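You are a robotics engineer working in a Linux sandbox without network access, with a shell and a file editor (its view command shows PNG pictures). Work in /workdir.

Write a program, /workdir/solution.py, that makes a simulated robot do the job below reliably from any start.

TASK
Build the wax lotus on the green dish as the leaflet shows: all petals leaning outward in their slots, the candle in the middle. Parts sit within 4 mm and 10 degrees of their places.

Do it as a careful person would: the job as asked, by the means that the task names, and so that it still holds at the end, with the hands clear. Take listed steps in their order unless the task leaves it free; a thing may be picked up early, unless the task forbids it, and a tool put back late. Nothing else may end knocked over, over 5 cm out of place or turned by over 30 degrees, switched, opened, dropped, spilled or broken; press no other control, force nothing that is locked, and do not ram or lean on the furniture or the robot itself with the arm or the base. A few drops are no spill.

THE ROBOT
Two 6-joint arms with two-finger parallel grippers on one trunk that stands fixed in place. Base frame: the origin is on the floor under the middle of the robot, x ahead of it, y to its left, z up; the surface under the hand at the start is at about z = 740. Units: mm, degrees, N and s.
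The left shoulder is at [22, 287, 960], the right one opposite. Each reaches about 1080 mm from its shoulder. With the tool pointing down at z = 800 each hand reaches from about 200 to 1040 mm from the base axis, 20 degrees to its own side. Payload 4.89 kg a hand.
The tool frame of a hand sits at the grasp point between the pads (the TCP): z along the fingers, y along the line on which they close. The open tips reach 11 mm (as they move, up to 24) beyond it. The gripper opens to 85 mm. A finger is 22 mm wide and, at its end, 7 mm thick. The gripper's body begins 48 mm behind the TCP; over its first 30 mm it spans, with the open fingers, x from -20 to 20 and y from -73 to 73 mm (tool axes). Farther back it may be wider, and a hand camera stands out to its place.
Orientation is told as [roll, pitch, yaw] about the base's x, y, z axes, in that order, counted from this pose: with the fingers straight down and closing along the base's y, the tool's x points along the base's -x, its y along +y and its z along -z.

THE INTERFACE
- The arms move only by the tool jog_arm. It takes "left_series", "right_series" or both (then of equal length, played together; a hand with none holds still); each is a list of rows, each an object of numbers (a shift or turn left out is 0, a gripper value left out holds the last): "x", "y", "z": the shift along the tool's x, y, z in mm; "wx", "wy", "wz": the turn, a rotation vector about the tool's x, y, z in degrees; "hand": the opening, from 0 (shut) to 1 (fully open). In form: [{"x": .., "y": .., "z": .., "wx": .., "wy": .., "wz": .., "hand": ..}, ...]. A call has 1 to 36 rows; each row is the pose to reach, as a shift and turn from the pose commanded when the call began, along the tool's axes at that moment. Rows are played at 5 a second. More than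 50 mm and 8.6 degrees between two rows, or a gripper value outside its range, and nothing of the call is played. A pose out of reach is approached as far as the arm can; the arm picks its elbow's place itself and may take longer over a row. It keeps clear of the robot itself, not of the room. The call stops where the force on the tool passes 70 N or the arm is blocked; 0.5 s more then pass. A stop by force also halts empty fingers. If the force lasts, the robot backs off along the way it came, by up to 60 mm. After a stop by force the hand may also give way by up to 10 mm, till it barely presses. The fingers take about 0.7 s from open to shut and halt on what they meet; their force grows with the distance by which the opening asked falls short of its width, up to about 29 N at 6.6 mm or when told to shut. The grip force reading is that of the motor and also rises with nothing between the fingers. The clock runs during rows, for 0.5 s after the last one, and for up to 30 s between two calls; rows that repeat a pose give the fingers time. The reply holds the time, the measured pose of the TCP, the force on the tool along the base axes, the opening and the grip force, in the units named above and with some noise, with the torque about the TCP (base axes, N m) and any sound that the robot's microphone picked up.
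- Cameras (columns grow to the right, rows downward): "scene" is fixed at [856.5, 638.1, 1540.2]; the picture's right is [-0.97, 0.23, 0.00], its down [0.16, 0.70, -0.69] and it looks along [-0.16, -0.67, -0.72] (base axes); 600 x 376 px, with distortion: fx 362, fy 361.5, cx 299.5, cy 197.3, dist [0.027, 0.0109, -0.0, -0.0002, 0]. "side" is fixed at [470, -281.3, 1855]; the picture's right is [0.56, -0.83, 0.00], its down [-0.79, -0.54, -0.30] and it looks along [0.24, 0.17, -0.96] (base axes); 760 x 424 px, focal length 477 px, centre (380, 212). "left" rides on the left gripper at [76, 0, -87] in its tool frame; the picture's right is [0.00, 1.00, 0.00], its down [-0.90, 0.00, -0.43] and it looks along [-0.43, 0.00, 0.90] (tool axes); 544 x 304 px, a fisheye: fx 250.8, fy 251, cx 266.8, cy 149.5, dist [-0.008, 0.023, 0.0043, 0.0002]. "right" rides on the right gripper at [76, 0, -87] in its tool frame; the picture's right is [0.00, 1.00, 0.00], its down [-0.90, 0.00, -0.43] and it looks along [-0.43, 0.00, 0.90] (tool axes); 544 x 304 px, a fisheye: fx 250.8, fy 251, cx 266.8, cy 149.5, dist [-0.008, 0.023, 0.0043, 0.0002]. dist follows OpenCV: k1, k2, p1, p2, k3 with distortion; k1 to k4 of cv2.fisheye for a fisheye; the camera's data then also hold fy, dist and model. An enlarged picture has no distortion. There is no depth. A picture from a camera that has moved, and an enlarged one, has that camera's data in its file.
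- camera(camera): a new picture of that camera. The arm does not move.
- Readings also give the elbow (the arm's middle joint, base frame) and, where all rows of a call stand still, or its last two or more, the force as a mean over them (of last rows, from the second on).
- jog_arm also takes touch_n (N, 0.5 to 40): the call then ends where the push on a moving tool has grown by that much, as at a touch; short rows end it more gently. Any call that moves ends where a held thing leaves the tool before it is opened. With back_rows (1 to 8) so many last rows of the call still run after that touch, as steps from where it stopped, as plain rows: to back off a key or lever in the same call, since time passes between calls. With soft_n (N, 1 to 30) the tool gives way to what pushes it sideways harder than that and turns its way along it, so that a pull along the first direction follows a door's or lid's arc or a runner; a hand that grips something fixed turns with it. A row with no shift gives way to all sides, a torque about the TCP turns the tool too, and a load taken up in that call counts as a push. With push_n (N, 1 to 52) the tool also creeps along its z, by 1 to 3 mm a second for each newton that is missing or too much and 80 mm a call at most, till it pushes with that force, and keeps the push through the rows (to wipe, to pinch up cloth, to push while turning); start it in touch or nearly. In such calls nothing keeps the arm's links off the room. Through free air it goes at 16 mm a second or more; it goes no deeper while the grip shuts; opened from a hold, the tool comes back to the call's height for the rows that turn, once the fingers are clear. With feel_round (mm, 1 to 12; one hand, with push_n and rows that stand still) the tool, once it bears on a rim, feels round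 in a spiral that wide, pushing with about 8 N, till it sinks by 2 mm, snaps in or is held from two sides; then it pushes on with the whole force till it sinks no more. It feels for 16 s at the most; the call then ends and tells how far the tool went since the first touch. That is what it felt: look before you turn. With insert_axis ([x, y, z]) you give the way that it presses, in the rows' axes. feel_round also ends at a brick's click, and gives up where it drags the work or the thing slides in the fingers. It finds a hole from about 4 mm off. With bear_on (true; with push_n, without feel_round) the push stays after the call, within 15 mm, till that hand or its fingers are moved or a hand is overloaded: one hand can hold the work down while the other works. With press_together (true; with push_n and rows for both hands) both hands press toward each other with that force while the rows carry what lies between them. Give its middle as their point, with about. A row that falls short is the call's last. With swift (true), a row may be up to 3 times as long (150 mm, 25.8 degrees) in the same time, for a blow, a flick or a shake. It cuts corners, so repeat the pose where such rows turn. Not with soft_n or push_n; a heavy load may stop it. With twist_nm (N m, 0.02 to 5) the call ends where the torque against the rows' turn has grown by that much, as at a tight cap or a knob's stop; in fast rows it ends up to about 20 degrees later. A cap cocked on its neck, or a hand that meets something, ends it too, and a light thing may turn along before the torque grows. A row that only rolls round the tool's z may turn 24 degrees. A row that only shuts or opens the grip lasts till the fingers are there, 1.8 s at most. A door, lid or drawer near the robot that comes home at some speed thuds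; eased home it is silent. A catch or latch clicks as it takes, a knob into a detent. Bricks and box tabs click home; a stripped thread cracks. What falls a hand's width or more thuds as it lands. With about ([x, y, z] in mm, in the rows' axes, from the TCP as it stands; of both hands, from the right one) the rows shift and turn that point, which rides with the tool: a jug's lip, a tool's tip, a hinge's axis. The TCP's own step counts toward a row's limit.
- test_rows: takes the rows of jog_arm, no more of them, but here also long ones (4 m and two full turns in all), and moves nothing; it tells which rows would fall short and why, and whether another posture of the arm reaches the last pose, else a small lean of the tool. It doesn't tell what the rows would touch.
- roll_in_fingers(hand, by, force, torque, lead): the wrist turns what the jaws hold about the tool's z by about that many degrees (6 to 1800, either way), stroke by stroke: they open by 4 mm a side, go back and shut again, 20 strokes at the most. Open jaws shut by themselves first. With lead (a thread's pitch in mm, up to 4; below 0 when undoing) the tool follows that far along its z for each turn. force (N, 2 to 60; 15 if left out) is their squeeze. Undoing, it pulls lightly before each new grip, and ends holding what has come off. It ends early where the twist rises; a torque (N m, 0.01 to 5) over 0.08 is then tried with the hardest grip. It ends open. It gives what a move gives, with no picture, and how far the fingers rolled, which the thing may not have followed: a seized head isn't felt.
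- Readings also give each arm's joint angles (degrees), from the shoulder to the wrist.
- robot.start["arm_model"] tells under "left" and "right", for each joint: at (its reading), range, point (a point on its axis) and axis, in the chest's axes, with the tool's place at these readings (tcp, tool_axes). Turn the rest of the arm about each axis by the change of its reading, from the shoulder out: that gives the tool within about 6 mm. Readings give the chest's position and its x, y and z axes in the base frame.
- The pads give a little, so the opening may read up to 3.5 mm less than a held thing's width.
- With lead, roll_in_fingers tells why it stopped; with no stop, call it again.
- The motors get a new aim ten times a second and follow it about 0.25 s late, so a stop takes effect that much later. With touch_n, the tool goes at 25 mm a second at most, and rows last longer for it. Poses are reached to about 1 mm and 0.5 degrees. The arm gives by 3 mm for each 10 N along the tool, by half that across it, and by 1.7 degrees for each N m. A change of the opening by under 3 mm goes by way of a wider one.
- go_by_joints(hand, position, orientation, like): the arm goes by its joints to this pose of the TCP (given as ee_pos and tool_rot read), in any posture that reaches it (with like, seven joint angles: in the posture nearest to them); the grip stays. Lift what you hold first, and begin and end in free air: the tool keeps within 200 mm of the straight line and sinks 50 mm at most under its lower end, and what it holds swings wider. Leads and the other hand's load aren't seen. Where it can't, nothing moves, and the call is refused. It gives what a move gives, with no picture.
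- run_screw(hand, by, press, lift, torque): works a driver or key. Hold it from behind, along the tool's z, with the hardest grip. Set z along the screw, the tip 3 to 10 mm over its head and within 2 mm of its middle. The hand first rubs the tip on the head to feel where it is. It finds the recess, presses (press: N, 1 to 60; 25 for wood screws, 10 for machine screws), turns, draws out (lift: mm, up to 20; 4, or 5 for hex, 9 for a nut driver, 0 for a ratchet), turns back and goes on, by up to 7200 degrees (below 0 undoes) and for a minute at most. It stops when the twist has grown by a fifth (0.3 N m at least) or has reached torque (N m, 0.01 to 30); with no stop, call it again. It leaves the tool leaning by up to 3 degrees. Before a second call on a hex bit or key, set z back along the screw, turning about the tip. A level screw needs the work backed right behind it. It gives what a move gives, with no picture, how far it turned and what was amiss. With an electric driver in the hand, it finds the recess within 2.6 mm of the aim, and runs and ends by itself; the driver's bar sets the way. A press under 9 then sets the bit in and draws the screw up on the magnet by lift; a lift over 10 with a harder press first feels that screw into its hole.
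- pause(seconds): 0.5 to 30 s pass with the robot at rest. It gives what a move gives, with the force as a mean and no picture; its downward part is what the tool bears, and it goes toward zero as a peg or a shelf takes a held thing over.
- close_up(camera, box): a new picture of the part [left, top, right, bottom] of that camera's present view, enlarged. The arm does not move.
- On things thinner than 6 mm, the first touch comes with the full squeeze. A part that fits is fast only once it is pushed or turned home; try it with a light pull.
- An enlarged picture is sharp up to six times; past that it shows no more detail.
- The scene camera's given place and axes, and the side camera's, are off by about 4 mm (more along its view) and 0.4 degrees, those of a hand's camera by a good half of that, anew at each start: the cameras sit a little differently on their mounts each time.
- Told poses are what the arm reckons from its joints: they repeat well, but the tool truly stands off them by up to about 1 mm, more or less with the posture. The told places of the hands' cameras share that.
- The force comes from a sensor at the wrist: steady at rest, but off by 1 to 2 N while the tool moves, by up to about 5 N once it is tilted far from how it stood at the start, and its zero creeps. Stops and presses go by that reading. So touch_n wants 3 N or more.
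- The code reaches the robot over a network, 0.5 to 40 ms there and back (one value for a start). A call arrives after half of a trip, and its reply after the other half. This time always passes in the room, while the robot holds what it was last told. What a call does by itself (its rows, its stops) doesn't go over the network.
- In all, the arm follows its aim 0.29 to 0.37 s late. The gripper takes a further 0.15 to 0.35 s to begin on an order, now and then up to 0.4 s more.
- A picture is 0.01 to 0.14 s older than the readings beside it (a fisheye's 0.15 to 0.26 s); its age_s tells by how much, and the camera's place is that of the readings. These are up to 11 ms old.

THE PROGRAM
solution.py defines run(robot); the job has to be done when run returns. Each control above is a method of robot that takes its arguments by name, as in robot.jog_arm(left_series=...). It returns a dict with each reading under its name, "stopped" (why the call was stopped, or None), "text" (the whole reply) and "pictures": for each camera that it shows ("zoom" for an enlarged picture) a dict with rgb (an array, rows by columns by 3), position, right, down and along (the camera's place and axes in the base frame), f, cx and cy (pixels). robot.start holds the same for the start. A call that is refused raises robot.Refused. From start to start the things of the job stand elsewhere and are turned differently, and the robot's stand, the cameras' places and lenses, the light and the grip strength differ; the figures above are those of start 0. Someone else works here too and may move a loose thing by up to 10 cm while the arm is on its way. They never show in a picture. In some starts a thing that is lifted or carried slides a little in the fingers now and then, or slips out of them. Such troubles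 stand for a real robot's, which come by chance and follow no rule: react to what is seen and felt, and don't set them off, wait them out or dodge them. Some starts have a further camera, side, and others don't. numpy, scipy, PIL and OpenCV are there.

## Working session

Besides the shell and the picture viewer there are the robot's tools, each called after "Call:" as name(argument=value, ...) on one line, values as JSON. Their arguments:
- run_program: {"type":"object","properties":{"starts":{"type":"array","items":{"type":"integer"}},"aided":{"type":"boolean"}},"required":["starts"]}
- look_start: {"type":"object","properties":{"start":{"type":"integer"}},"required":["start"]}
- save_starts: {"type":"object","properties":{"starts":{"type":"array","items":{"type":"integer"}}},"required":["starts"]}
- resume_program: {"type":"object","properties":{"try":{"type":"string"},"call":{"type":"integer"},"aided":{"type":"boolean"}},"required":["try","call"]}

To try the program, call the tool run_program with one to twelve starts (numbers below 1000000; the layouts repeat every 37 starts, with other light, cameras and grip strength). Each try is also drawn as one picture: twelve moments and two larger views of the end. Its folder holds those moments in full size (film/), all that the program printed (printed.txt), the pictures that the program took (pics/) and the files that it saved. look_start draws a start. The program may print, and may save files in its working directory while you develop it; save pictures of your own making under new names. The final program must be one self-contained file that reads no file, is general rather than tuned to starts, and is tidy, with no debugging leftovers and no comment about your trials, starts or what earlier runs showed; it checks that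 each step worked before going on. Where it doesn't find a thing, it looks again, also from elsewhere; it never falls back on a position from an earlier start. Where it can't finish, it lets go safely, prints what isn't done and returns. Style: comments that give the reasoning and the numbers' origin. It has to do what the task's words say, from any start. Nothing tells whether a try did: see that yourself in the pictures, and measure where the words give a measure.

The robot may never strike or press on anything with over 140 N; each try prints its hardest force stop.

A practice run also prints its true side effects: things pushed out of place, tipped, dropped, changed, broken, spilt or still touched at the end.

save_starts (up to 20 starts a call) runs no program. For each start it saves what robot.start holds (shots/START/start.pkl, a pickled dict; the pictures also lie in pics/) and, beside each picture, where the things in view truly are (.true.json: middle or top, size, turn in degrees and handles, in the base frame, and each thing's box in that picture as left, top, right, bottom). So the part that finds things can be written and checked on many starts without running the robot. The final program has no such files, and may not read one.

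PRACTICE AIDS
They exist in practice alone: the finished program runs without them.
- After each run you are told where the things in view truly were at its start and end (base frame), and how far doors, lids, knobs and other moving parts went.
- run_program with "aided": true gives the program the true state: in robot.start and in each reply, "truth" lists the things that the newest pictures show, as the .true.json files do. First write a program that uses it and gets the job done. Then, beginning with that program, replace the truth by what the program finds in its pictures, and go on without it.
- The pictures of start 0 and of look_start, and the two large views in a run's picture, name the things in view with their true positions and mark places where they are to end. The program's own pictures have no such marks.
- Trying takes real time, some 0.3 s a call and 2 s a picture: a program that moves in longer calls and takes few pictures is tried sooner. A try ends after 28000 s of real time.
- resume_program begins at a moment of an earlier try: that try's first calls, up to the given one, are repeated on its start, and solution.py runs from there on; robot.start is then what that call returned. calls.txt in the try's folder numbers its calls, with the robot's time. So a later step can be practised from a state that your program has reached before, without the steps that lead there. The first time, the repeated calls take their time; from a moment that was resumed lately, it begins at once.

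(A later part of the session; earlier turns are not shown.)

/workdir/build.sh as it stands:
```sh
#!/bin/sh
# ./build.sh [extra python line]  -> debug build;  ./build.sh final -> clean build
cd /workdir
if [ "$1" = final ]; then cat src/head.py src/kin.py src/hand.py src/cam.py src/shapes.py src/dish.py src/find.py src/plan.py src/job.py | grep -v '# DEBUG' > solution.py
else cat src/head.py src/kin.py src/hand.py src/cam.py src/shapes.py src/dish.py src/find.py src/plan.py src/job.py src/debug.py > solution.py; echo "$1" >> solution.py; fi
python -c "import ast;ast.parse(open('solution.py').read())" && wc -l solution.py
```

```bash
cd /workdir; cat src/kin.py src/shapes.py
```

```text
# ---------------------------------------------------------------- geometry helpers
UP = np.array([0., 0., 1.])
DOWN = np.diag([-1., 1., -1.])      # the tool's axes at roll = pitch = yaw = 0


def unit(v):
    return np.asarray(v, float) / np.linalg.norm(v)


def cross(a, b):
    return np.array([a[1] * b[2] - a[2] * b[1], a[2] * b[0] - a[0] * b[2], a[0] * b[1] - a[1] * b[0]])


def turn(vector):
    """Rotation matrix of a rotation vector given in degrees."""
    return cv2.Rodrigues(np.radians(np.asarray(vector, float)))[0]


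def turn_of(R):
    return Rotation.from_matrix(R).as_rotvec(degrees=True)


def rot_x(a):
    return turn([a, 0, 0])


def rot_y(a):
    return turn([0, a, 0])


def rot_z(a):
    return turn([0, 0, a])


def angle(a, b):
    return math.degrees(math.acos(max(-1., min(1., float(unit(a) @ unit(b))))))


class Pose:
    """A rigid placement. pose @ pose chains, pose(points) maps points."""

    def __init__(self, R=None, p=(0, 0, 0)):
        self.R = np.eye(3) if R is None else np.asarray(R, float)
        self.p = np.asarray(p, float)

    def __matmul__(self, other):
        return Pose(self.R @ other.R, self.R @ other.p + self.p)

    def __call__(self, points):
        return np.asarray(points, float) @ self.R.T + self.p

    def inv(self):
        return Pose(self.R.T, -self.R.T @ self.p)

    def shifted(self, d):
        return Pose(self.R, self.p + d)

    def backed(self, d):
        """The same pose, d mm back along its own z."""
        return self.shifted(-d * self.R[:, 2])

    def gap(self, other):
        return np.linalg.norm(self.p - other.p), np.linalg.norm(turn_of(self.R.T @ other.R))


# ---------------------------------------------------------------- the arms
# Link lengths as they follow from the joint points in robot.start["arm_model"].
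UPPER, FORE, SIDEWAYS, WRIST, TOOL = 425., 392., 134., 100., 242.
ROLL_LIMIT = 171.                   # the last joint stops at 175 degrees
SPAN = 809.                         # from shoulder to wrist; at 817 mm the elbow is stretched


def tip_reach(width):
    """How far the finger tips stand beyond the TCP: they swing on 57 mm links, from 11 mm to 24 mm."""
    return 11 + 0.935 * (math.sqrt(57.15 ** 2 - (width / 2 - 4.9) ** 2) - 43.)


class Arm:
    """One arm: its kinematics, and moves given in the base frame."""

    def __init__(self, robot, side):
        self.robot, self.side = robot, side
        self.sign = 1 if side == 'right' else -1
        self.base = np.array(robot.start['chest position']) + robot.start['arm_model'][side]['point'][0]
        self.offset = np.zeros(3)                       # added to told places, so that both arms agree on the dish
        self.read(robot.start)
        self.aim = self.pose
        self.opening = 85.

    def read(self, reply):
        get = lambda name: reply[f'{self.side}_{name}']
        R = Rotation.from_euler('xyz', get('tool_rot'), degrees=True).as_matrix() @ DOWN
        self.pose = Pose(R, get('ee_pos') + self.offset)
        self.width, self.force = get('width'), np.array(get('ft_force'))
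        self.reply = reply

    def wrist_axes(self, p, z):
        """For a TCP and tool direction: the wrist's centre, the arm plane's normal, the wrist's cross axis."""
        centre = p - TOOL * z
        d = centre - self.base
        pan = math.atan2(d[1], d[0]) - math.asin(self.sign * SIDEWAYS / max(math.hypot(d[0], d[1]), 2 * SIDEWAYS))
        normal = np.array([-math.sin(pan), math.cos(pan), 0.])
        return centre, normal, unit(cross(z, normal))

    def roll(self, pose):
        """The last joint's angle, counted about the tool's z."""
        axis = self.wrist_axes(pose.p, pose.R[:, 2])[2]
        return math.degrees(math.atan2(axis @ pose.R[:, 1], -axis @ pose.R[:, 0]))

    def pose_of(self, p, z, roll):
        x = -self.wrist_axes(p, z)[2]
        return Pose(np.c_[x, cross(z, x), z] @ rot_z(roll), p)

    def joints(self, pose):
        """Elbow, two wrist points and wrist centre for a pose, or None where the arm cannot stand so."""
        z = pose.R[:, 2]
        centre, normal, axis = self.wrist_axes(pose.p, z)
        ahead = cross(normal, UP)
        wrist = centre - WRIST * axis
        r, h = (wrist - self.base) @ ahead, wrist[2] - self.base[2]
        span = math.hypot(r, h)
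        # Stay off the stretched elbow, the folded elbow, the lined-up wrist and the roll's stop.
        if not 260 < span < SPAN or abs(z @ normal) > 0.88 or abs(self.roll(pose)) > ROLL_LIMIT:
            return None
        lift = math.atan2(h, r) + math.acos((span ** 2 + UPPER ** 2 - FORE ** 2) / (2 * span * UPPER))
        elbow = self.base + UPPER * (math.cos(lift) * ahead + math.sin(lift) * UP) + 7 * self.sign * normal
        return elbow, wrist - 127 * self.sign * normal, wrist, centre

    def eased(self, pose):
        """The pose, leaning outward just as far as it takes to reach it: a degree gains about 4 mm."""
        for _ in range(5):
            centre, normal, axis = self.wrist_axes(pose.p, pose.R[:, 2])
            way = centre - WRIST * axis - self.base
            excess = np.linalg.norm(way - (way @ normal) * normal) - (SPAN - 0.3)
            if excess < 0.2:
                break
            pose = Pose(turn(-normal * min(excess / 4, 6)) @ pose.R, pose.p)
        return pose

    def line(self, a, b, step=45., spin=8.):
        """Poses from a to b: the TCP goes straight and the roll never passes its stop."""
        roll_a, roll_b = self.roll(a), self.roll(b)
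        gap, turned = a.gap(b)
        n = max(1, math.ceil(gap / step), math.ceil(max(turned, abs(roll_b - roll_a) * 0.8) / spin))
        while True:
            poses = [a] + [self.pose_of(a.p + (b.p - a.p) * t, unit(a.R[:, 2] * (1 - t) + b.R[:, 2] * t),
                                        roll_a + (roll_b - roll_a) * t) for t in np.arange(1, n) / n] + [b]
            poses = [self.eased(pose) for pose in poses]
            if max(u.gap(v)[1] for u, v in zip(poses, poses[1:])) <= spin + 0.3:
                return poses[1:]
            n = math.ceil(n * 1.15)

    def play(self, poses, opening=None, **options):
        """Play poses as rows. Returns why it stopped, or None."""
        if opening is not None:
            self.opening = opening
        while poses:
            rows = []
            for pose in poses[:36]:
                step = self.aim.inv() @ pose
                spin = turn_of(step.R)
                if np.linalg.norm(spin) > 165:      # a rotation vector flips at 180 degrees
                    break
                rows.append(dict(zip(('x', 'y', 'z', 'wx', 'wy', 'wz'), map(float, np.r_[step.p, spin]))))
                if opening is not None:
                    rows[-1]['hand'] = min(1., opening / 85.)
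            reply = self.robot.jog_arm(**{self.side + '_series': rows}, **options)
            self.read(reply)
            self.aim, poses = poses[len(rows) - 1], poses[len(rows):]
            off, turned = self.aim.gap(self.pose)
            if reply['stopped'] or off > 12 or turned > 5:
                self.aim = self.pose
                return reply['stopped'] or 'fell short'
        # Rows count from the robot's own aim, which creeps from call to call; at rest the reading tells it.
        self.aim = self.pose
        return None

    def move(self, *goals, opening=None, step=45., spin=8., rest=2, **options):
        poses = [self.aim]
        for goal in goals:
            if max(goal.gap(poses[-1])) > 0.01 or goal is goals[-1]:
                poses += self.line(poses[-1], goal, step, spin)
        return self.play(poses[1:] + poses[-1:] * rest, opening, **options)

    def grip(self, opening):
        self.play([self.aim] * 3, opening)


# ---------------------------------------------------------------- the things' shapes
# All sizes were measured in close pictures. A petal's frame: the origin is under its tab,
# x runs across the blade, y the way that it leans and z up the tab.
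# Per kind of blade: half width, length of the spine, the spine's lean at the foot, its bend up to the tip.
BLADES = {'red': (25., 69.3, 48.3, 20.), 'pink': (22., 61.8, 32.5, 6.8), 'white': (16., 50.3, 19.5, -11.)}
CANDLE_RADIUS, CANDLE_HEIGHT = 11., 86.


def hull(vertices, pose=Pose()):
    """A convex piece: its vertices, and its triangles wound anticlockwise from outside."""
    vertices = pose(vertices)
    solid = ConvexHull(vertices)
    faces = solid.simplices.copy()
    a, b, c = (vertices[faces[:, k]] for k in range(3))
    inward = (np.cross(b - a, c - a) * solid.equations[:, :3]).sum(1) < 0
    faces[inward] = faces[inward, ::-1]
    return vertices, faces


def block(a, b, low, high, bevel=0., pose=Pose()):
    return hull([[sx * (a - bevel * (k != 0)), sy * (b - bevel * (k != 1)), z + sz * bevel * (k != 2)]
                 for sx in (1, -1) for sy in (1, -1) for z, sz in ((low, 1), (high, -1))
                 for k in range(3 if bevel else 1)], pose)


def lathe(*profile):
    return hull([rot_z(bearing) @ [radius, 0, z] for radius, z in profile for bearing in range(0, 360, 12)])


def blade_surface(kind, s, u):
    """Points in the middle of a blade, at s (0 foot, 1 tip) and u (-1 to 1 across), and the spine's normal.

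    The spine is an arc, the half width a power of a sine, and the blade is cupped by 0.31 of that."""
    width, length, lean, bend = BLADES[kind]
    s, u = np.broadcast_arrays(np.asarray(s, float), u)
    chord, slope = np.radians(lean + bend * s / 2), np.radians(lean + bend * s)
    along = length * s * np.sinc(bend * s / 360)
    normal = np.stack([0 * s, -np.cos(slope), np.sin(slope)], -1)
    end = np.where(s < 0.5, 5.1, 0.9)
    half = end + (width - end) * abs(np.sin(np.pi * s)) ** 0.82
    spine = np.stack([half * u, 0.6 + along * np.sin(chord), 17.7 + along * np.cos(chord)], -1)
    return spine + (0.31 * half * u * u)[..., None] * normal, normal


def blade(kind):
    s = np.array([0, .07, .14, .22, .3, .38, .46, .54, .62, .7, .78, .85, .91, .96, 1])
    middle, normal = blade_surface(kind, s[:, None], np.linspace(-1, 1, 7))
    rings = np.concatenate([middle + normal, (middle - normal)[:, ::-1]], 1)        # 2 mm thick
    index = np.arange(rings.size // 3).reshape(len(s), 14)
    after = np.roll(index, -1, 1)
    quads = np.concatenate([np.stack([index[:-1], after[:-1], after[1:], index[1:]], -1).reshape(-1, 4),
                            [[j, 13 - j, 12 - j, j + 1] for j in range(6)],
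                            [index[-1, [j, j + 1, 12 - j, 13 - j]] for j in range(6)]])
    return rings.reshape(-1, 3), np.concatenate([quads[:, [0, 1, 2]], quads[:, [0, 2, 3]]])


class Shape:
    """A triangle mesh, joined from closed pieces, with a cloud of points on it that lie about `pace` apart."""

    def __init__(self, pace, *pieces):
        self.vertices = np.concatenate([v for v, _ in pieces])
        firsts = np.cumsum([0] + [len(v) for v, _ in pieces])
        self.faces = np.concatenate([f + first for (_, f), first in zip(pieces, firsts)])
        sides = np.sort(self.faces[:, [0, 1, 1, 2, 2, 0]].reshape(-1, 2), 1)
        order = np.lexsort(sides.T)
        self.edges, self.beside = sides[order[::2]], order.reshape(-1, 2) // 3
        corners = self.vertices[self.faces]
        normals = np.cross(corners[:, 1] - corners[:, 0], corners[:, 2] - corners[:, 0])
        normals /= np.linalg.norm(normals, axis=1)[:, None] + 1e-9
        creases = self.edges[np.prod(normals[self.beside], 1).sum(1) < 0.8]
        points = [np.linspace(a, b, int(2 * np.linalg.norm(a - b) / pace) + 2) for a, b in self.vertices[creases]]
        for triangle in corners:
            n = int(1.5 * np.ptp(triangle, axis=0).max() / pace) + 2
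            i, j = np.triu_indices(n + 1)
            points.append(np.c_[i, j - i, n - j] / n @ triangle)
        points = np.concatenate(points)                 # the creases come first, so thinning keeps them
        self.cloud = points[np.unique(np.round(points / pace), axis=0, return_index=True)[1]]
        self.middle = self.cloud.mean(0)
        self.few = self.cloud[::max(1, len(self.cloud) // 70)]

    def silhouette(self, flat, size):
        """The mask of the shape in a picture of this size, from the vertices' places in it, and the near faces."""
        a, b, c = (flat[self.faces[:, k]] for k in range(3))
        front = (b - a)[:, 0] * (c - a)[:, 1] < (b - a)[:, 1] * (c - a)[:, 0]
        mask = np.zeros(tuple(size[::-1]), np.uint8)
        for triangle in np.int32(np.clip(flat, -3e4, 3e4) * 16)[self.faces[front]]:
            cv2.fillConvexPoly(mask, triangle, 1, cv2.LINE_8, 4)
        return mask, front

    def outline(self, flat, pace):
        """About every `pace` along the silhouette's border: a point of the shape, and the outward normal."""
        low, zoom = flat.min(0), 280 / np.ptp(flat, axis=0).max()
        mask, front = self.silhouette((flat - low) * zoom + 10, (300, 300))
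        edges = self.edges[front[self.beside[:, 0]] != front[self.beside[:, 1]]]
        runs = flat[edges[:, 1]] - flat[edges[:, 0]]
        lengths = np.linalg.norm(runs, axis=1) + 1e-9
        ends = np.cumsum(lengths)
        marks = np.arange(pace / 2, ends[-1], pace)
        k = np.searchsorted(ends, marks)
        t = ((ends[k] - marks) / lengths[k])[:, None]
        spots, normals = flat[edges[k, 1]] - t * runs[k], runs[k, ::-1] * [1, -1] / lengths[k, None]
        # Of the folds, only those with the shape on just one side belong to the border.
        left, right = (mask[tuple(np.int32((spots - low) * zoom + 10.5 + d * normals).T[::-1])] for d in (-2, 2))
        points = self.vertices[edges[k, 1]] * (1 - t) + self.vertices[edges[k, 0]] * t
        return points[left != right], (normals * np.where(left, 1, -1)[:, None])[left != right]

    def stencils(self):
        """4200 turns of the shape, some 15 degrees apart, and a matrix that rates them all on a Patch."""
        turns, rows, cells, weights = [], [], [], []
        for k in range(140):                            # a golden-angle spiral of lines of view
            base = rot_y(math.degrees(math.acos(1 - (2 * k + 1) / 140))) @ rot_z(137.508 * k)
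            flat = ((self.vertices - self.middle) @ base.T)[:, :2]
            border = ((self.outline(flat, 3.5)[0] - self.middle) @ base.T)[:, :2]
            inner = np.argwhere(self.silhouette(flat + 60, (121, 121))[0][::5, ::5])[:, ::-1] * 5 - 60.
            layer = np.r_[np.zeros(len(border), int), np.ones(len(inner), int)]
            for spin in range(0, 360, 12):
                at = np.int32(np.r_[border, inner] @ rot_z(spin)[:2, :2].T / 1.5 + 40.5)
                rows.append(np.full(len(at), len(turns)))
                cells.append((layer * 81 + at[:, 1]) * 81 + at[:, 0])
                turns.append(rot_z(spin) @ base)
        rows, cells = np.concatenate(rows), np.concatenate(cells)
        return turns, csr_matrix((np.ones(len(rows), np.float32), (rows, cells)), (len(turns), 2 * 81 * 81))


SHAPES = {kind: Shape(2.2, block(6, 2.4, 0, 14, 0.5), block(7.5, 3.4, 12.6, 22, 0.9), blade(kind)) for kind in BLADES}
SHAPES['candle'] = Shape(3., lathe((CANDLE_RADIUS, 0), (CANDLE_RADIUS, CANDLE_HEIGHT - 1.5), (5.5, CANDLE_HEIGHT + 1.5)))
```

```bash
cd /workdir; ./build.sh "$(cat src/exp_ins.py)
PICK={(621.1,119.2,1063.5):'red',(599.5,153.5,1018.6):'white',(606.6,117.1,1084.4):'red',(648,246.6,1010.4):'white',(520.5,208.6,1009.4):'pink',(560.7,23.6,1070.6):'candle'}"
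```

```text
2032 solution.py
```

Call:
run_program(starts=[0,1,2,3,4,5], aided=true)

```text
start 0: the program ran to its end; ended at 1596 s after 726 calls; force stops 0; side effects: lo rest medium was pushed out of place; lo large is still touched; picture: runs/015_start0/film.png
truly, at the start (base frame, mm): large red petal middle [700.0, 175.0, 777.0], turned -90.0 degrees; large red petal middle [501.0, 49.0, 742.0], turned -85.0 degrees; large red petal middle [594.0, 17.0, 742.0], turned 68.0 degrees; large red petal middle [764.0, 331.0, 742.0], turned 116.0 degrees; large red petal middle [819.0, 77.0, 748.0], turned 28.0 degrees; large red petal middle [1039.0, 269.0, 742.0], turned -84.0 degrees; large red petal middle [910.0, 220.0, 748.0], turned 107.0 degrees; large red petal middle [674.0, 266.0, 748.0], turned -121.0 degrees; medium pink petal middle [1028.0, -411.0, 742.0], turned -136.0 degrees; medium pink petal middle [617.0, -505.0, 742.0], turned 83.0 degrees; medium pink petal middle [831.0, -540.0, 742.0], turned 52.0 degrees; medium pink petal middle [587.0, -114.0, 742.0], turned 144.0 degrees; medium pink petal middle [550.0, -317.0, 742.0], turned 98.0 degrees; medium pink petal middle [705.0, -484.0, 742.0], turned 29.0 degrees; small white petal middle [637.0, -238.0, 743.0], turned 122.0 degrees; small white petal middle [794.0, -295.0, 749.0], turned 69.0 degrees
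truly, at the end (base frame, mm): large red petal middle [460.0, -188.0, 742.0], turned 1.0 degrees; large red petal middle [787.0, -21.0, 898.0], turned 146.0 degrees; large red petal middle [548.0, 352.0, 742.0], turned -46.0 degrees; large red petal middle [764.0, 331.0, 742.0], turned 116.0 degrees; large red petal middle [517.0, 208.0, 742.0], turned -42.0 degrees; large red petal middle [1039.0, 269.0, 742.0], turned -84.0 degrees; large red petal middle [910.0, 220.0, 748.0], turned 107.0 degrees; large red petal middle [674.0, 266.0, 748.0], turned -121.0 degrees; medium pink petal middle [1028.0, -411.0, 742.0], turned -136.0 degrees; medium pink petal middle [617.0, -505.0, 742.0], turned 83.0 degrees; medium pink petal middle [831.0, -540.0, 742.0], turned 52.0 degrees; medium pink petal middle [587.0, -114.0, 742.0], turned 144.0 degrees; medium pink petal middle [550.0, -317.0, 742.0], turned 98.0 degrees; medium pink petal middle [708.0, -489.0, 742.0], turned 30.0 degrees; small white petal middle [646.0, -237.0, 743.0], turned 123.0 degrees; small white petal middle [824.0, -279.0, 749.0], turned 14.0 degrees
e); the commanded pose is now the measur
trouble: stopped in row 11 (right hand): the arm was blocked (forearm on something outside); the commanded pose is now the measur
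trouble: stopped in row 13 (right hand): the arm was blocked (forearm on something outside); the commanded pose is now the measur
trouble: stopped in row 12 (right hand): the arm was blocked (forearm on something outside); the commanded pose is now the measur
trouble: stopped in row 11 (right hand): the arm was blocked (forearm on something outside); the commanded pose is now the measur
trouble: stopped in row 12 (right hand): the arm was blocked; the commanded pose is now the measured one
trouble: stopped in row 12 (right hand): the arm was blocked (forearm on something outside); the commanded pose is now the measur
trouble: stopped in row 11 (right hand): the held thing left the tool; the commanded pose is now the measured one
trouble: the part has left the fingers
trouble: fell short
trouble: no free way for the arm
trouble: no free way for the arm
trouble: no free way for the arm
trouble: no free way for the arm
trouble: no free way for the arm
trouble: no free way for the arm
trouble: no free way for the arm
trouble: no free way for the arm
trouble: no free way for the arm
trouble: no free way for the arm
trouble: no free way for the arm
trouble: no free way for the arm
trouble: no free way for the arm
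trouble: no free way for the arm
trouble: no free way for the arm
trouble: no free way for the arm
trouble: no free way for the arm
trouble: no free way for the arm
trouble: no free way for the arm
trouble: no free way for the arm
trouble: no free way for the arm
trouble: no free way for the arm
trouble: no free way for the arm
trouble: no free way for the arm
Traceback (most recent call last):
  File "solution.py", line 1976, in run
    try: _run(Counted(robot))
         ~~~~^^^^^^^^^^^^^^^^
  File "solution.py", line 1925, in run
    job.park(hand)
    ~~~~~~~~^^^^^^
  File "solution.py", line 1479, in park
    self.travel(hand, hand.pose_of(hand.home.p, -UP, float(np.clip(hand.roll(hand.aim), -90, 90))))
    ~~~~~~~~~~~^^^^^^^^^^^^^^^^^^^^^^^^^^^^^^^^^^^^^^^^^^^^^^^^^^^^^^^^^^^^^^^^^^^^^^^^^^^^^^^^^^^^
  File "solution.py", line 1474, in travel
    hand.go(*self.route(hand, goal), **options)
             ~~~~~~~~~~^^^^^^^^^^^^
  File "solution.py", line 1470, in route
    raise Trouble('no free way for the arm')
<run_path>.Trouble: no free way for the arm

built 0 real 2080 cpu 111

start 1: the program ran to its end; ended at 993 s after 648 calls; force stops 0; side effects: lo small is still touched; picture: runs/015_start1/film.png
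truly, at the start (base frame, mm): large red petal middle [646.0, 272.0, 748.0], turned -14.0 degrees; large red petal middle [761.0, 369.0, 742.0], turned 164.0 degrees; large red petal middle [795.0, 300.0, 777.0], turned -90.0 degrees; large red petal middle [789.0, 97.0, 748.0], turned 28.0 degrees; large red petal middle [568.0, -13.0, 742.0], turned 68.0 degrees; large red petal middle [868.0, 346.0, 754.0], turned 168.0 degrees; large red petal middle [944.0, 249.0, 742.0], turned -82.0 degrees; large red petal middle [681.0, 120.0, 750.0], turned -71.0 degrees; medium pink petal middle [593.0, -401.0, 742.0], turned -168.0 degrees; medium pink petal middle [692.0, -302.0, 755.0], turned 18.0 degrees; medium pink petal middle [790.0, -503.0, 742.0], turned -174.0 degrees; medium pink petal middle [628.0, -186.0, 748.0], turned -126.0 degrees; medium pink petal middle [446.0, -196.0, 742.0], turned 80.0 degrees; medium pink petal middle [916.0, -444.0, 742.0], turned -20.0 degrees; small white petal middle [872.0, -252.0, 761.0], turned -25.0 degrees; small white petal middle [849.0, -361.0, 753.0], turned -93.0 degrees
truly, at the end (base frame, mm): large red petal middle [646.0, 272.0, 748.0], turned -14.0 degrees; large red petal middle [761.0, 369.0, 742.0], turned 164.0 degrees; large red petal middle [795.0, 300.0, 777.0], turned -90.0 degrees; large red petal middle [789.0, 97.0, 748.0], turned 28.0 degrees; large red petal middle [568.0, -13.0, 742.0], turned 68.0 degrees; large red petal middle [868.0, 346.0, 754.0], turned 168.0 degrees; large red petal middle [944.0, 249.0, 742.0], turned -82.0 degrees; large red petal middle [681.0, 120.0, 750.0], turned -71.0 degrees; medium pink petal middle [593.0, -401.0, 742.0], turned -168.0 degrees; medium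 pink petal middle [692.0, -302.0, 755.0], turned 18.0 degrees; medium pink petal middle [790.0, -503.0, 742.0], turned -174.0 degrees; medium pink petal middle [628.0, -186.0, 748.0], turned -126.0 degrees; medium pink petal middle [446.0, -196.0, 742.0], turned 80.0 degrees; medium pink petal middle [916.0, -444.0, 742.0], turned -20.0 degrees; small white petal middle [872.0, -252.0, 761.0], turned -25.0 degrees; small white petal middle [849.0, -361.0, 753.0], turned -93.0 degrees
found {'red': 8, 'pink': 6, 'white': 5, 'candle': 1}
Traceback (most recent call last):
  File "solution.py", line 1976, in run
    try: _run(Counted(robot))
         ~~~~^^^^^^^^^^^^^^^^
  File "solution.py", line 1921, in run
    job.build()
    ~~~~~~~~~^^
  File "solution.py", line 1907, in build
    method(part)
    ~~~~~~^^^^^^
  File "solution.py", line 1818, in build_in
    self.set_in(hand, index, mouth)
    ~~~~~~~~~~~^^^^^^^^^^^^^^^^^^^^
  File "solution.py", line 2018, in _exp_set_in
    raise SystemError('done')
SystemError: done

built 0 real 1657 cpu 38

start 2: the program ran to its end; ended at 542 s after 280 calls; force stops 0; side effects: lo large is still touched; picture: runs/015_start2/film.png
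truly, at the start (base frame, mm): large red petal middle [454.0, 90.0, 742.0], turned 114.0 degrees; large red petal middle [600.0, 200.0, 777.0], turned -90.0 degrees; large red petal middle [847.0, 416.0, 742.0], turned -168.0 degrees; large red petal middle [464.0, 197.0, 742.0], turned 45.0 degrees; large red petal middle [695.0, 159.0, 748.0], turned -35.0 degrees; large red petal middle [640.0, 383.0, 748.0], turned -106.0 degrees; large red petal middle [795.0, 311.0, 748.0], turned 123.0 degrees; large red petal middle [783.0, 93.0, 742.0], turned 91.0 degrees; medium pink petal middle [674.0, -226.0, 749.0], turned 112.0 degrees; medium pink petal middle [498.0, -66.0, 742.0], turned -77.0 degrees; medium pink petal middle [477.0, -201.0, 742.0], turned -41.0 degrees; medium pink petal middle [691.0, -354.0, 744.0], turned 176.0 degrees; medium pink petal middle [521.0, -429.0, 742.0], turned 152.0 degrees; medium pink petal middle [656.0, -466.0, 743.0], turned 65.0 degrees; small white petal middle [806.0, -133.0, 753.0], turned 151.0 degrees; small white petal middle [675.0, -431.0, 743.0], turned -144.0 degrees
truly, at the end (base frame, mm): large red petal middle [454.0, 90.0, 742.0], turned 114.0 degrees; large red petal middle [600.0, 200.0, 777.0], turned -90.0 degrees; large red petal middle [847.0, 416.0, 742.0], turned -168.0 degrees; large red petal middle [464.0, 197.0, 742.0], turned 45.0 degrees; large red petal middle [678.0, 77.0, 883.0], turned -22.0 degrees; large red petal middle [640.0, 383.0, 748.0], turned -106.0 degrees; large red petal middle [795.0, 311.0, 748.0], turned 123.0 degrees; large red petal middle [361.0, -58.0, 742.0], turned 1.0 degrees; medium pink petal middle [674.0, -226.0, 749.0], turned 112.0 degrees; medium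 pink petal middle [498.0, -66.0, 742.0], turned -77.0 degrees; medium pink petal middle [477.0, -201.0, 742.0], turned -41.0 degrees; medium pink petal middle [691.0, -354.0, 744.0], turned 176.0 degrees; medium pink petal middle [521.0, -429.0, 742.0], turned 152.0 degrees; medium pink petal middle [656.0, -466.0, 743.0], turned 65.0 degrees; small white petal middle [806.0, -133.0, 753.0], turned 151.0 degrees; small white petal middle [675.0, -431.0, 743.0], turned -144.0 degrees
found {'red': 8, 'pink': 6, 'white': 5, 'candle': 1}
trouble: the red part is not seen in the hand
trouble: the red part is not seen in the hand
trouble: no free way for the arm
trouble: no free way for the arm
trouble: no free way for the arm
trouble: no free way for the arm
trouble: no free way for the arm
trouble: no free way for the arm
trouble: no free way for the arm
trouble: no free way for the arm
trouble: no free way for the arm
trouble: no free way for the arm
trouble: no free way for the arm
trouble: no free way for the arm
trouble: no free way for the arm
trouble: no free way for the arm
trouble: no free way for the arm
trouble: no free way for the arm
trouble: no free way for the arm
trouble: no free way for the arm
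trouble: no free way for the arm
trouble: no free way for the arm
trouble: no free way for the arm
trouble: no free way for the arm
trouble: no free way for the arm
trouble: no free way for the arm
trouble: no free way for the arm
trouble: no free way for the arm
trouble: no free way for the arm
trouble: no free way for the arm
trouble: no free way for the arm
trouble: no free way for the arm
trouble: no free way for the arm
trouble: no free way for the arm
trouble: no free way for the arm
trouble: no free way for the arm
trouble: no free way for the arm
trouble: no free way for the arm
trouble: no free way for the arm
trouble: no free way for the arm
Traceback (most recent call last):
  File "solution.py", line 1976, in run
    try: _run(Counted(robot))
         ~~~~^^^^^^^^^^^^^^^^
  File "solution.py", line 1925, in run
    job.park(hand)
    ~~~~~~~~^^^^^^
  File "solution.py", line 1479, in park
    self.travel(hand, hand.pose_of(hand.home.p, -UP, float(np.clip(hand.roll(hand.aim), -90, 90))))
    ~~~~~~~~~~~^^^^^^^^^^^^^^^^^^^^^^^^^^^^^^^^^^^^^^^^^^^^^^^^^^^^^^^^^^^^^^^^^^^^^^^^^^^^^^^^^^^^
  File "solution.py", line 1474, in travel
    hand.go(*self.route(hand, goal), **options)
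             ~~~~~~~~~~^^^^^^^^^^^^
  File "solution.py", line 1470, in route
    raise Trouble('no free way for the arm')
<run_path>.Trouble: no free way for the arm

built 0 real 777 cpu 53

start 3: the program ran to its end; ended at 1010 s after 614 calls; force stops 0; side effects: lo small is still touched; picture: runs/015_start3/film.png
truly, at the start (base frame, mm): large red petal middle [700.0, 225.0, 777.0], turned -90.0 degrees; large red petal middle [748.0, 421.0, 742.0], turned -42.0 degrees; large red petal middle [603.0, 120.0, 742.0], turned -5.0 degrees; large red petal middle [535.0, -19.0, 742.0], turned 142.0 degrees; large red petal middle [886.0, 36.0, 742.0], turned 18.0 degrees; large red petal middle [930.0, 390.0, 742.0], turned -172.0 degrees; large red petal middle [890.0, 225.0, 777.0], turned -90.0 degrees; large red petal middle [800.0, 114.0, 748.0], turned -62.0 degrees; medium pink petal middle [767.0, -369.0, 754.0], turned -100.0 degrees; medium pink petal middle [621.0, -310.0, 748.0], turned -48.0 degrees; medium pink petal middle [600.0, -142.0, 742.0], turned 164.0 degrees; medium pink petal middle [465.0, -133.0, 742.0], turned 58.0 degrees; medium pink petal middle [773.0, -165.0, 742.0], turned 6.0 degrees; medium pink petal middle [852.0, -465.0, 742.0], turned 13.0 degrees; small white petal middle [636.0, -89.0, 743.0], turned 179.0 degrees; small white petal middle [911.0, -187.0, 743.0], turned 1.0 degrees
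truly, at the end (base frame, mm): large red petal middle [700.0, 225.0, 777.0], turned -90.0 degrees; large red petal middle [748.0, 421.0, 742.0], turned -42.0 degrees; large red petal middle [603.0, 120.0, 742.0], turned -5.0 degrees; large red petal middle [535.0, -19.0, 742.0], turned 142.0 degrees; large red petal middle [886.0, 36.0, 742.0], turned 18.0 degrees; large red petal middle [930.0, 390.0, 742.0], turned -172.0 degrees; large red petal middle [890.0, 225.0, 777.0], turned -90.0 degrees; large red petal middle [800.0, 114.0, 748.0], turned -62.0 degrees; medium pink petal middle [767.0, -369.0, 754.0], turned -100.0 degrees; medium pink petal middle [621.0, -310.0, 748.0], turned -48.0 degrees; medium pink petal middle [600.0, -142.0, 742.0], turned 164.0 degrees; medium pink petal middle [465.0, -133.0, 742.0], turned 58.0 degrees; medium pink petal middle [773.0, -165.0, 742.0], turned 6.0 degrees; medium pink petal middle [852.0, -465.0, 742.0], turned 13.0 degrees; small white petal middle [783.0, -45.0, 822.0], turned -90.0 degrees; small white petal middle [911.0, -187.0, 743.0], turned 1.0 degrees
found {'red': 8, 'pink': 6, 'white': 5, 'candle': 1}
Traceback (most recent call last):
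  File "solution.py", line 1976, in run
    try: _run(Counted(robot))
         ~~~~^^^^^^^^^^^^^^^^
  File "solution.py", line 1921, in run
    job.build()
    ~~~~~~~~~^^
  File "solution.py", line 1907, in build
    method(part)
    ~~~~~~^^^^^^
  File "solution.py", line 1818, in build_in
    self.set_in(hand, index, mouth)
    ~~~~~~~~~~~^^^^^^^^^^^^^^^^^^^^
  File "solution.py", line 2018, in _exp_set_in
    raise SystemError('done')
SystemError: done

built 0 real 1764 cpu 37

start 4: the program ran to its end; ended at 672 s after 401 calls; force stops 0; side effects: lo medium is still touched; picture: runs/015_start4/film.png
truly, at the start (base frame, mm): large red petal middle [535.0, 322.0, 748.0], turned -118.0 degrees; large red petal middle [345.0, 167.0, 742.0], turned 82.0 degrees; large red petal middle [640.0, 387.0, 742.0], turned -166.0 degrees; large red petal middle [564.0, 89.0, 742.0], turned -83.0 degrees; large red petal middle [737.0, 413.0, 742.0], turned -65.0 degrees; large red petal middle [848.0, 269.0, 742.0], turned -166.0 degrees; large red petal middle [710.0, 147.0, 755.0], turned 0.0 degrees; large red petal middle [414.0, 55.0, 742.0], turned 78.0 degrees; medium pink petal middle [390.0, -248.0, 742.0], turned -151.0 degrees; medium pink petal middle [380.0, -105.0, 742.0], turned -44.0 degrees; medium pink petal middle [461.0, -94.0, 742.0], turned 2.0 degrees; medium pink petal middle [513.0, -436.0, 742.0], turned 90.0 degrees; medium pink petal middle [647.0, -198.0, 744.0], turned 79.0 degrees; medium pink petal middle [534.0, -303.0, 756.0], turned 141.0 degrees; small white petal middle [408.0, -19.0, 743.0], turned 50.0 degrees; small white petal middle [778.0, -169.0, 750.0], turned -35.0 degrees
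truly, at the end (base frame, mm): large red petal middle [535.0, 322.0, 748.0], turned -118.0 degrees; large red petal middle [345.0, 167.0, 742.0], turned 82.0 degrees; large red petal middle [640.0, 387.0, 742.0], turned -166.0 degrees; large red petal middle [564.0, 89.0, 742.0], turned -83.0 degrees; large red petal middle [737.0, 413.0, 742.0], turned -65.0 degrees; large red petal middle [848.0, 269.0, 742.0], turned -166.0 degrees; large red petal middle [710.0, 147.0, 755.0], turned 0.0 degrees; large red petal middle [414.0, 55.0, 742.0], turned 78.0 degrees; medium pink petal middle [390.0, -248.0, 742.0], turned -151.0 degrees; medium pink petal middle [380.0, -105.0, 742.0], turned -44.0 degrees; medium pink petal middle [649.0, -19.0, 815.0], turned -61.0 degrees; medium pink petal middle [513.0, -436.0, 742.0], turned 90.0 degrees; medium pink petal middle [647.0, -198.0, 744.0], turned 79.0 degrees; medium pink petal middle [534.0, -303.0, 756.0], turned 141.0 degrees; small white petal middle [408.0, -19.0, 743.0], turned 50.0 degrees; small white petal middle [778.0, -169.0, 750.0], turned -35.0 degrees
found {'red': 8, 'pink': 6, 'white': 5, 'candle': 1}
Traceback (most recent call last):
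  File "solution.py", line 1976, in run
    try: _run(Counted(robot))
         ~~~~^^^^^^^^^^^^^^^^
  File "solution.py", line 1921, in run
    job.build()
    ~~~~~~~~~^^
  File "solution.py", line 1907, in build
    method(part)
    ~~~~~~^^^^^^
  File "solution.py", line 1818, in build_in
    self.set_in(hand, index, mouth)
    ~~~~~~~~~~~^^^^^^^^^^^^^^^^^^^^
  File "solution.py", line 2018, in _exp_set_in
    raise SystemError('done')
SystemError: done

built 0 real 916 cpu 34

start 5: the program ran to its end; ended at 476 s after 240 calls; force stops 0; side effects: lo candle is still touched; picture: runs/015_start5/film.png
truly, at the start (base frame, mm): large red petal middle [488.0, 180.0, 742.0], turned 34.0 degrees; large red petal middle [398.0, -37.0, 742.0], turned -171.0 degrees; large red petal middle [622.0, 65.0, 748.0], turned -72.0 degrees; large red petal middle [732.0, 368.0, 742.0], turned -1.0 degrees; large red petal middle [900.0, 286.0, 742.0], turned 52.0 degrees; large red petal middle [519.0, 252.0, 742.0], turned 165.0 degrees; large red petal middle [780.0, 132.0, 748.0], turned 47.0 degrees; large red petal middle [908.0, 181.0, 742.0], turned 47.0 degrees; medium pink petal middle [730.0, -562.0, 742.0], turned 169.0 degrees; medium pink petal middle [557.0, -293.0, 756.0], turned -165.0 degrees; medium pink petal middle [679.0, -433.0, 743.0], turned -21.0 degrees; medium pink petal middle [573.0, -191.0, 742.0], turned -9.0 degrees; medium pink petal middle [447.0, -365.0, 742.0], turned -49.0 degrees; medium pink petal middle [419.0, -203.0, 742.0], turned 96.0 degrees; small white petal middle [817.0, -513.0, 743.0], turned -94.0 degrees; small white petal middle [500.0, -105.0, 743.0], turned 14.0 degrees
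truly, at the end (base frame, mm): large red petal middle [488.0, 180.0, 742.0], turned 34.0 degrees; large red petal middle [398.0, -37.0, 742.0], turned -171.0 degrees; large red petal middle [622.0, 65.0, 748.0], turned -72.0 degrees; large red petal middle [732.0, 368.0, 742.0], turned -1.0 degrees; large red petal middle [900.0, 286.0, 742.0], turned 52.0 degrees; large red petal middle [519.0, 252.0, 742.0], turned 165.0 degrees; large red petal middle [780.0, 132.0, 748.0], turned 47.0 degrees; large red petal middle [908.0, 181.0, 742.0], turned 47.0 degrees; medium pink petal middle [730.0, -562.0, 742.0], turned 169.0 degrees; medium pink petal middle [557.0, -293.0, 756.0], turned -165.0 degrees; medium pink petal middle [679.0, -433.0, 743.0], turned -21.0 degrees; medium pink petal middle [573.0, -191.0, 742.0], turned -9.0 degrees; medium pink petal middle [447.0, -365.0, 742.0], turned -49.0 degrees; medium pink petal middle [419.0, -203.0, 742.0], turned 96.0 degrees; small white petal middle [817.0, -513.0, 743.0], turned -94.0 degrees; small white petal middle [500.0, -105.0, 743.0], turned 14.0 degrees
found {'red': 8, 'pink': 6, 'white': 5, 'candle': 1}
Traceback (most recent call last):
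  File "solution.py", line 1976, in run
    try: _run(Counted(robot))
         ~~~~^^^^^^^^^^^^^^^^
  File "solution.py", line 1921, in run
    job.build()
    ~~~~~~~~~^^
  File "solution.py", line 1907, in build
    method(part)
    ~~~~~~^^^^^^
  File "solution.py", line 1818, in build_in
    self.set_in(hand, index, mouth)
    ~~~~~~~~~~~^^^^^^^^^^^^^^^^^^^^
  File "solution.py", line 2018, in _exp_set_in
    raise SystemError('done')
SystemError: done

built 0 real 737 cpu 31
```

```bash
cd /workdir; head -60 runs/015_start0/log.txt | cut -c1-260; echo; head -40 runs/015_start2/log.txt | cut -c1-260
```

```text
    20    33 c11 calibrated right [750.7 -95.2 740. ] -0.05 [ 0.8  1.9 -2.6] [ 0.2 -0.2  0. ] 460.00
    60    95 c34 calibrated left [750.6 -94.9 740.2] 0.01 [ 0.1 -0.6  3. ] [ 0.1  0.  -0. ] 443.25
    82   166 c47 ## found {'red': 8, 'pink': 6, 'white': 5, 'candle': 1}
   111   196 c51 found red q 0.94 views [22, 23] moved [ 0.7  0.2 -0.7] [-0.7  0.1  0.6] up [-0.1 -5.4  8.4] low -0.78
   111   196 c51 settled 0.94 [-0.1 -5.4  8.4] -0.78
   111   197 c51 pick red [819.9  76.5 758.6] right edges cost 2.21 tilt 23.51 theta 12.19
   119   204 c54 closed edges -0.18 49.60 50.00 [0.5 0.7 0.1]
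   124   211 c57 held red q 0.91 views [24] moved [-4.9  1.4 -1.8] [ 0.3  6.1 -0.1] up [ 0.2 -5.3  8.5] low 112.38
   124   211 c57 slot 1 0.11
   129   218 c60 dish [-0.   0.1 -0.1] 311.00
   129   218 c60 held red q 0.93 views [25] moved [ 0.1  0.  -0.1] [-0.2  0.1  0.2] up [-0.  0. 10.] low 49.70
   129   218 c60 aim [ 0.1  0.4 24.8] [0.1 0.1 0.3]
   134   224 c62 TRIAL red A (0, 0, 0) d0 12.33 [-0.9 -0.3  3.4] -> [  0.6   0.3 -12.3] [-0.9 -0.3  3.4] dt 4.80 w 49.60 
   137   231 c65 dish [0.  0.  0.2] 311.00
   137   231 c65 held red q 0.92 views [26] moved [-0.1  1.  -0.5] [1.3 0.1 0.1] up [-0.1  0.2 10. ] low 48.89
   137   231 c65 aim [-0.6  1.2 23.8] [ 1.3  0.5 -0. ]
   141   241 c68 STOP stopped in row 3 (right hand): it sank and bears again, or is held from two sides; the commanded pose is now the measured one
   144   241 c68 TRIAL red A (1.3, 0, 0) d0 4.66 [-0.1  1.2  1.2] -> [  0.9   4.5 -15.3] [ 0.2 -0.2  2.9] dt 7.20 w 49.60 t: 144.0
   147   247 c71 dish [ 0.1 -0.2  0. ] 316.00
   147   247 c71 held red q 0.94 views [27] moved [-0.2 -2.8  1.7] [-3.9  0.1 -0.3] up [-0.  -0.6 10. ] low 52.16
   147   247 c71 aim [-0.  -2.7 27.3] [-3.7  0.  -0.1]
   152   252 c73 TRIAL red A (0, 1.1, 0) d0 12.54 [-0.8  0.5  4.4] -> [  0.5   0.8 -12.5] [-0.8  0.5  4.4] dt 4.80 w 49.60 
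   155   258 c76 dish [-0.1 -0.   0. ] 313.00
   155   258 c76 held red q 0.92 views [28] moved [-0.1  1.  -0.5] [1.3 0.2 0.1] up [-0.   0.2 10. ] low 49.45
   155   258 c76 aim [-0.   1.2 24.5] [ 1.3  0.3 -0. ]
   159   276 c79 STOP stopped in row 3 (right hand): it sank and bears again, or is held from two sides; the commanded pose is now the measured one
   169   276 c79 TRIAL red A (-1.3, 0, 0) d0 5.24 [0.2 0.4 0. ] -> [  0.3   9.5 -18.5] [-0.4 -2.6  1.6] dt 13.40 w 49.10 t: 168.7
   172   281 c82 dish [ 0.4  2.1 -0.1] 322.00
   172   281 c82 held red q 0.95 views [29] moved [-0.4 -5.8  4. ] [-8.   0.2 -0.5] up [-0.  -1.4  9.9] low 52.95
   172   281 c82 aim [ 0.1 -8.2 28.3] [-8.1  0.2 -0.8]
   176   298 c85 STOP stopped in row 3 (right hand): it sank and bears again, or is held from two sides; the commanded pose is now the measured one
   185   298 c85 TRIAL red A (0, -1.1, 0) d0 2.42 [-0.5  0.3 -0.6] -> [  0.6  16.1 -47.9] [-0.   0.3  1.3] dt 13.00 w 49.10 t: 185.1
   190   305 c88 dish [0.7 2.2 0.1] 300.00
   190   305 c88 held red q 0.54 views [30] moved [ -1.1 -29.9  50.4] [-67.5  -5.2  -7.9] up [ 1.4 -9.1  3.8] low 65.98
   190   305 c88 aim [ -1.2 -29.6  75.2] [-67.4  -5.2  -7.5]
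   190   310 c89 STOP stopped in row 12 (right hand): the arm was blocked (forearm on something outside); the commanded pose is now the measured one
   194   310 c89 ## trouble: stopped in row 12 (right hand): the arm was blocked (forearm on something outside); the commanded pose is now the measur
   204   322 c93 put down [514.2 201.7 766.8] 1.25
   224   344 c102 searched [819.4  76.3 755. ] {'red': 8, 'pink': 6, 'white': 5, 'candle': 1}
   234   357 c108 searched [479.6 166.7 755. ] {'red': 8, 'pink': 6, 'white': 5, 'candle': 1}
   249   372 c114 found red q 0.91 views [37, 38] moved [ 0.6 -0.7  0.2] [-2.1  0.3  0.5] up [ 0.  -6.9  7.2] low -0.73
   249   372 c114 settled 0.91 [-0.  -6.7  7.4] -0.48
   249   373 c114 pick red [592.5  17.7 752.1] right edges cost 0.74 tilt 22.40 theta 20.00
   256   378 c117 closed edges 0.29 49.60 50.00 [ 0.   1.1 -0.3]
   260   384 c120 held red q 0.84 views [39] moved [ 0.1  1.5 -2.3] [ 1.2 -0.3 -0.7] up [ 0.2 -6.6  7.5] low 112.38
   260   385 c120 slot 1 0.29
   267   393 c123 dish [0.5 0.9 0.5] 61.00
   267   393 c123 held red q 0.94 views [40] moved [-0.  0. -0.] [-0.1  0.1  0. ] up [-0. -0. 10.] low 49.70
   267   393 c123 aim [-1.2 -1.6 24.2] [-0.3  0.2  0.2]
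   271   402 c126 STOP stopped in row 3 (right hand): it sank and bears again, or is held from two sides; the commanded pose is now the measured one
   274   402 c126 TRIAL red A (0, 0, 0) d0 2.58 [ 0.6  0.1 -0.1] -> [ -0.2   5.1 -12.7] [0.8 1.4 1.4] dt 7.20 w 49.60 t: 273.9
   277   408 c129 dish [0.5 1.1 0.6] 57.00
   277   408 c129 held red q 0.93 views [41] moved [-0.1 -7.   4.7] [-9.6  0.1 -0. ] up [-0.  -1.7  9.9] low 55.46
   277   408 c129 aim [-0.1 -7.1 30.2] [-9.6  0.3 -0.1]
   281   426 c132 STOP stopped in row 3 (right hand): it sank and bears again, or is held from two sides; the commanded pose is now the measured one
   290   426 c132 TRIAL red A (1.3, 0, 0) d0 2.40 [-0.2 -0.5  0.2] -> [  2.   12.3 -47.4] [-0.1 -0.   1.6] dt 12.80 w 49.60 t: 290.0
   295   434 c135 dish [0.8 1.5 0.6] 52.00
   295   435 c135 held red q 0.57 views [42] moved [ -0.2 -25.4  47.1] [-64.5  -0.    0. ] up [-0.  -9.   4.3] low 66.99
   295   435 c135 aim [ -0.5 -25.1  72.1] [-64.3   0.1  -0.1]
   295   439 c136 STOP stopped in row 10 (right hand): the arm was blocked (forearm on something outside); the commanded pose is now the measured one

    20    34 c11 calibrated right [650.3   5.2 740.4] -0.10 [-0.8 -2.1 -0.2] [ 0.2 -0.1  0.1] 462.25
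    59    93 c34 calibrated left [650.6   4.8 740.4] -0.01 [ 2.2  0.5 -0.3] [ 0.   0.2 -0. ] 453.50
    80   160 c47 ## found {'red': 8, 'pink': 6, 'white': 5, 'candle': 1}
   110   194 c52 found red q 0.97 views [22, 23] moved [ 0.3  0.9 -0.9] [-0.3 -0.2 -0.3] up [ 0.1 -6.8  7.3] low -1.51
   110   194 c52 settled 0.97 [ 0.  -6.7  7.4] -1.16
   110   194 c52 pick red [781.5  93.  752.1] right edges cost 1.13 tilt 32.40 theta 10.00
   118   201 c55 closed edges -0.07 49.50 50.00 [ 1.1 -0.6 -0.7]
   122   208 c58 held red q 0.94 views [24] moved [-0.5  2.2 -2.3] [1.3 0.6 0.2] up [-0.1 -6.6  7.5] low 112.08
   122   208 c58 slot 1 0.06
   128   217 c61 dish [-0.1  0.1 -0.1] 334.00
   128   217 c61 held red q 0.94 views [25] moved [ 0.  -0.   0.1] [-0.1 -0.1 -0.1] up [ 0. -0. 10.] low 50.38
   128   217 c61 aim [ 0.3  0.  25.5] [-0.2 -0.1 -0.3]
   133   223 c63 TRIAL red A (0, 0, 0) d0 12.46 [-0.2  1.6  4.7] -> [  0.1   0.6 -12.5] [-0.2  1.6  4.7] dt 4.70 w 49.50 
   136   229 c66 dish [-0.3 -0.2  0.2] 327.00
   136   229 c66 held red q 0.90 views [26] moved [ 0.   0.6 -0.3] [ 0.8 -0.  -0. ] up [ 0.   0.2 10. ] low 49.58
   136   229 c66 aim [ 0.6  1.  24.5] [ 1.  -0.2  0.1]
   140   249 c69 STOP stopped in row 3 (right hand): it sank and bears again, or is held from two sides; the commanded pose is now the measured one
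   150   249 c69 TRIAL red A (1.3, 0, 0) d0 4.59 [-0.2 -0.7 -0.2] -> [ -0.9   4.7 -15.2] [1.  0.4 0.1] dt 13.90 w 49.50 t: 150.1
   153   254 c72 dish [-0.6 -0.1  0. ] 332.00
   153   254 c72 held red q 0.94 views [27] moved [ 0.  -3.4  2.3] [-4.6  0.1  0.1] up [ 0.  -0.8 10. ] low 51.93
   153   254 c72 aim [ 0.9 -2.6 27.1] [-4.4 -0.  -0.1]
   158   259 c74 TRIAL red A (0, 1.1, 0) d0 12.58 [-0.4 -0.1  3.2] -> [  0.2   1.4 -12.6] [-0.4 -0.1  3.2] dt 4.70 w 49.50 
   161   264 c77 dish [-0.8  0.  -0.1] 324.00
   161   264 c77 held red q 0.93 views [28] moved [ 0. -0. -0.] [-0.1 -0.1  0. ] up [-0.1 -0.  10. ] low 49.55
   161   264 c77 aim [ 0.3  0.3 24.7] [-0.1  0.4 -0. ]
   165   290 c80 STOP stopped in row 3 (right hand): it sank and bears again, or is held from two sides; the commanded pose is now the measured one
   181   290 c80 TRIAL red A (-1.3, 0, 0) d0 4.12 [0.6 0.  0.1] -> [ -0.5   7.2 -17.2] [-0.1 -1.   2. ] dt 19.90 w 49.50 t: 181.0
   184   295 c83 dish [-0.3  1.5 -0.2] 330.00
   184   295 c83 held red q 0.94 views [29] moved [ 0.1 -4.8  3.3] [-6.5 -0.1 -0. ] up [ 0.  -1.2  9.9] low 52.55
   184   295 c83 aim [ 0.3 -6.9 27.9] [-6.7 -0.  -0.2]
   188   312 c86 STOP stopped in row 3 (right hand): it sank and bears again, or is held from two sides; the commanded pose is now the measured one
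   197   312 c86 TRIAL red A (0, -1.1, 0) d0 4.37 [ 0.   0.2 -0.6] -> [ -0.6   2.9 -13.5] [-1.1  2.5 -0.6] dt 12.70 w 49.50 t: 197.1
   200   318 c89 dish [-1.1  0.9  0. ] 288.00
   200   318 c89 held red q 0.86 views [30] moved [-0.  -1.   0.8] [-1.4  0.1  0.1] up [-0.  -0.2 10. ] low 50.61
   200   318 c89 aim [ 0.3  0.  25.6] [-1.   0.3 -0.4]
   205   323 c91 TRIAL red A (1, 1, 0) d0 12.63 [-2.   0.8  2.1] -> [  0.6   1.5 -12.6] [-2.   0.8  2.1] dt 4.70 w 49.50 
   208   329 c94 dish [-0.9  0.8  0.2] 291.00
   208   329 c94 held red q 0.79 views [31] moved [-0.1 -0.2  0.2] [-0.2  0.1  0. ] up [-0.  -0.1 10. ] low 50.15
   208   329 c94 aim [-0.3 -0.7 25. ] [-0.4  0.2  0.1]
   212   340 c97 STOP stopped in row 3 (right hand): it sank and bears again, or is held from two sides; the commanded pose is now the measured one
```

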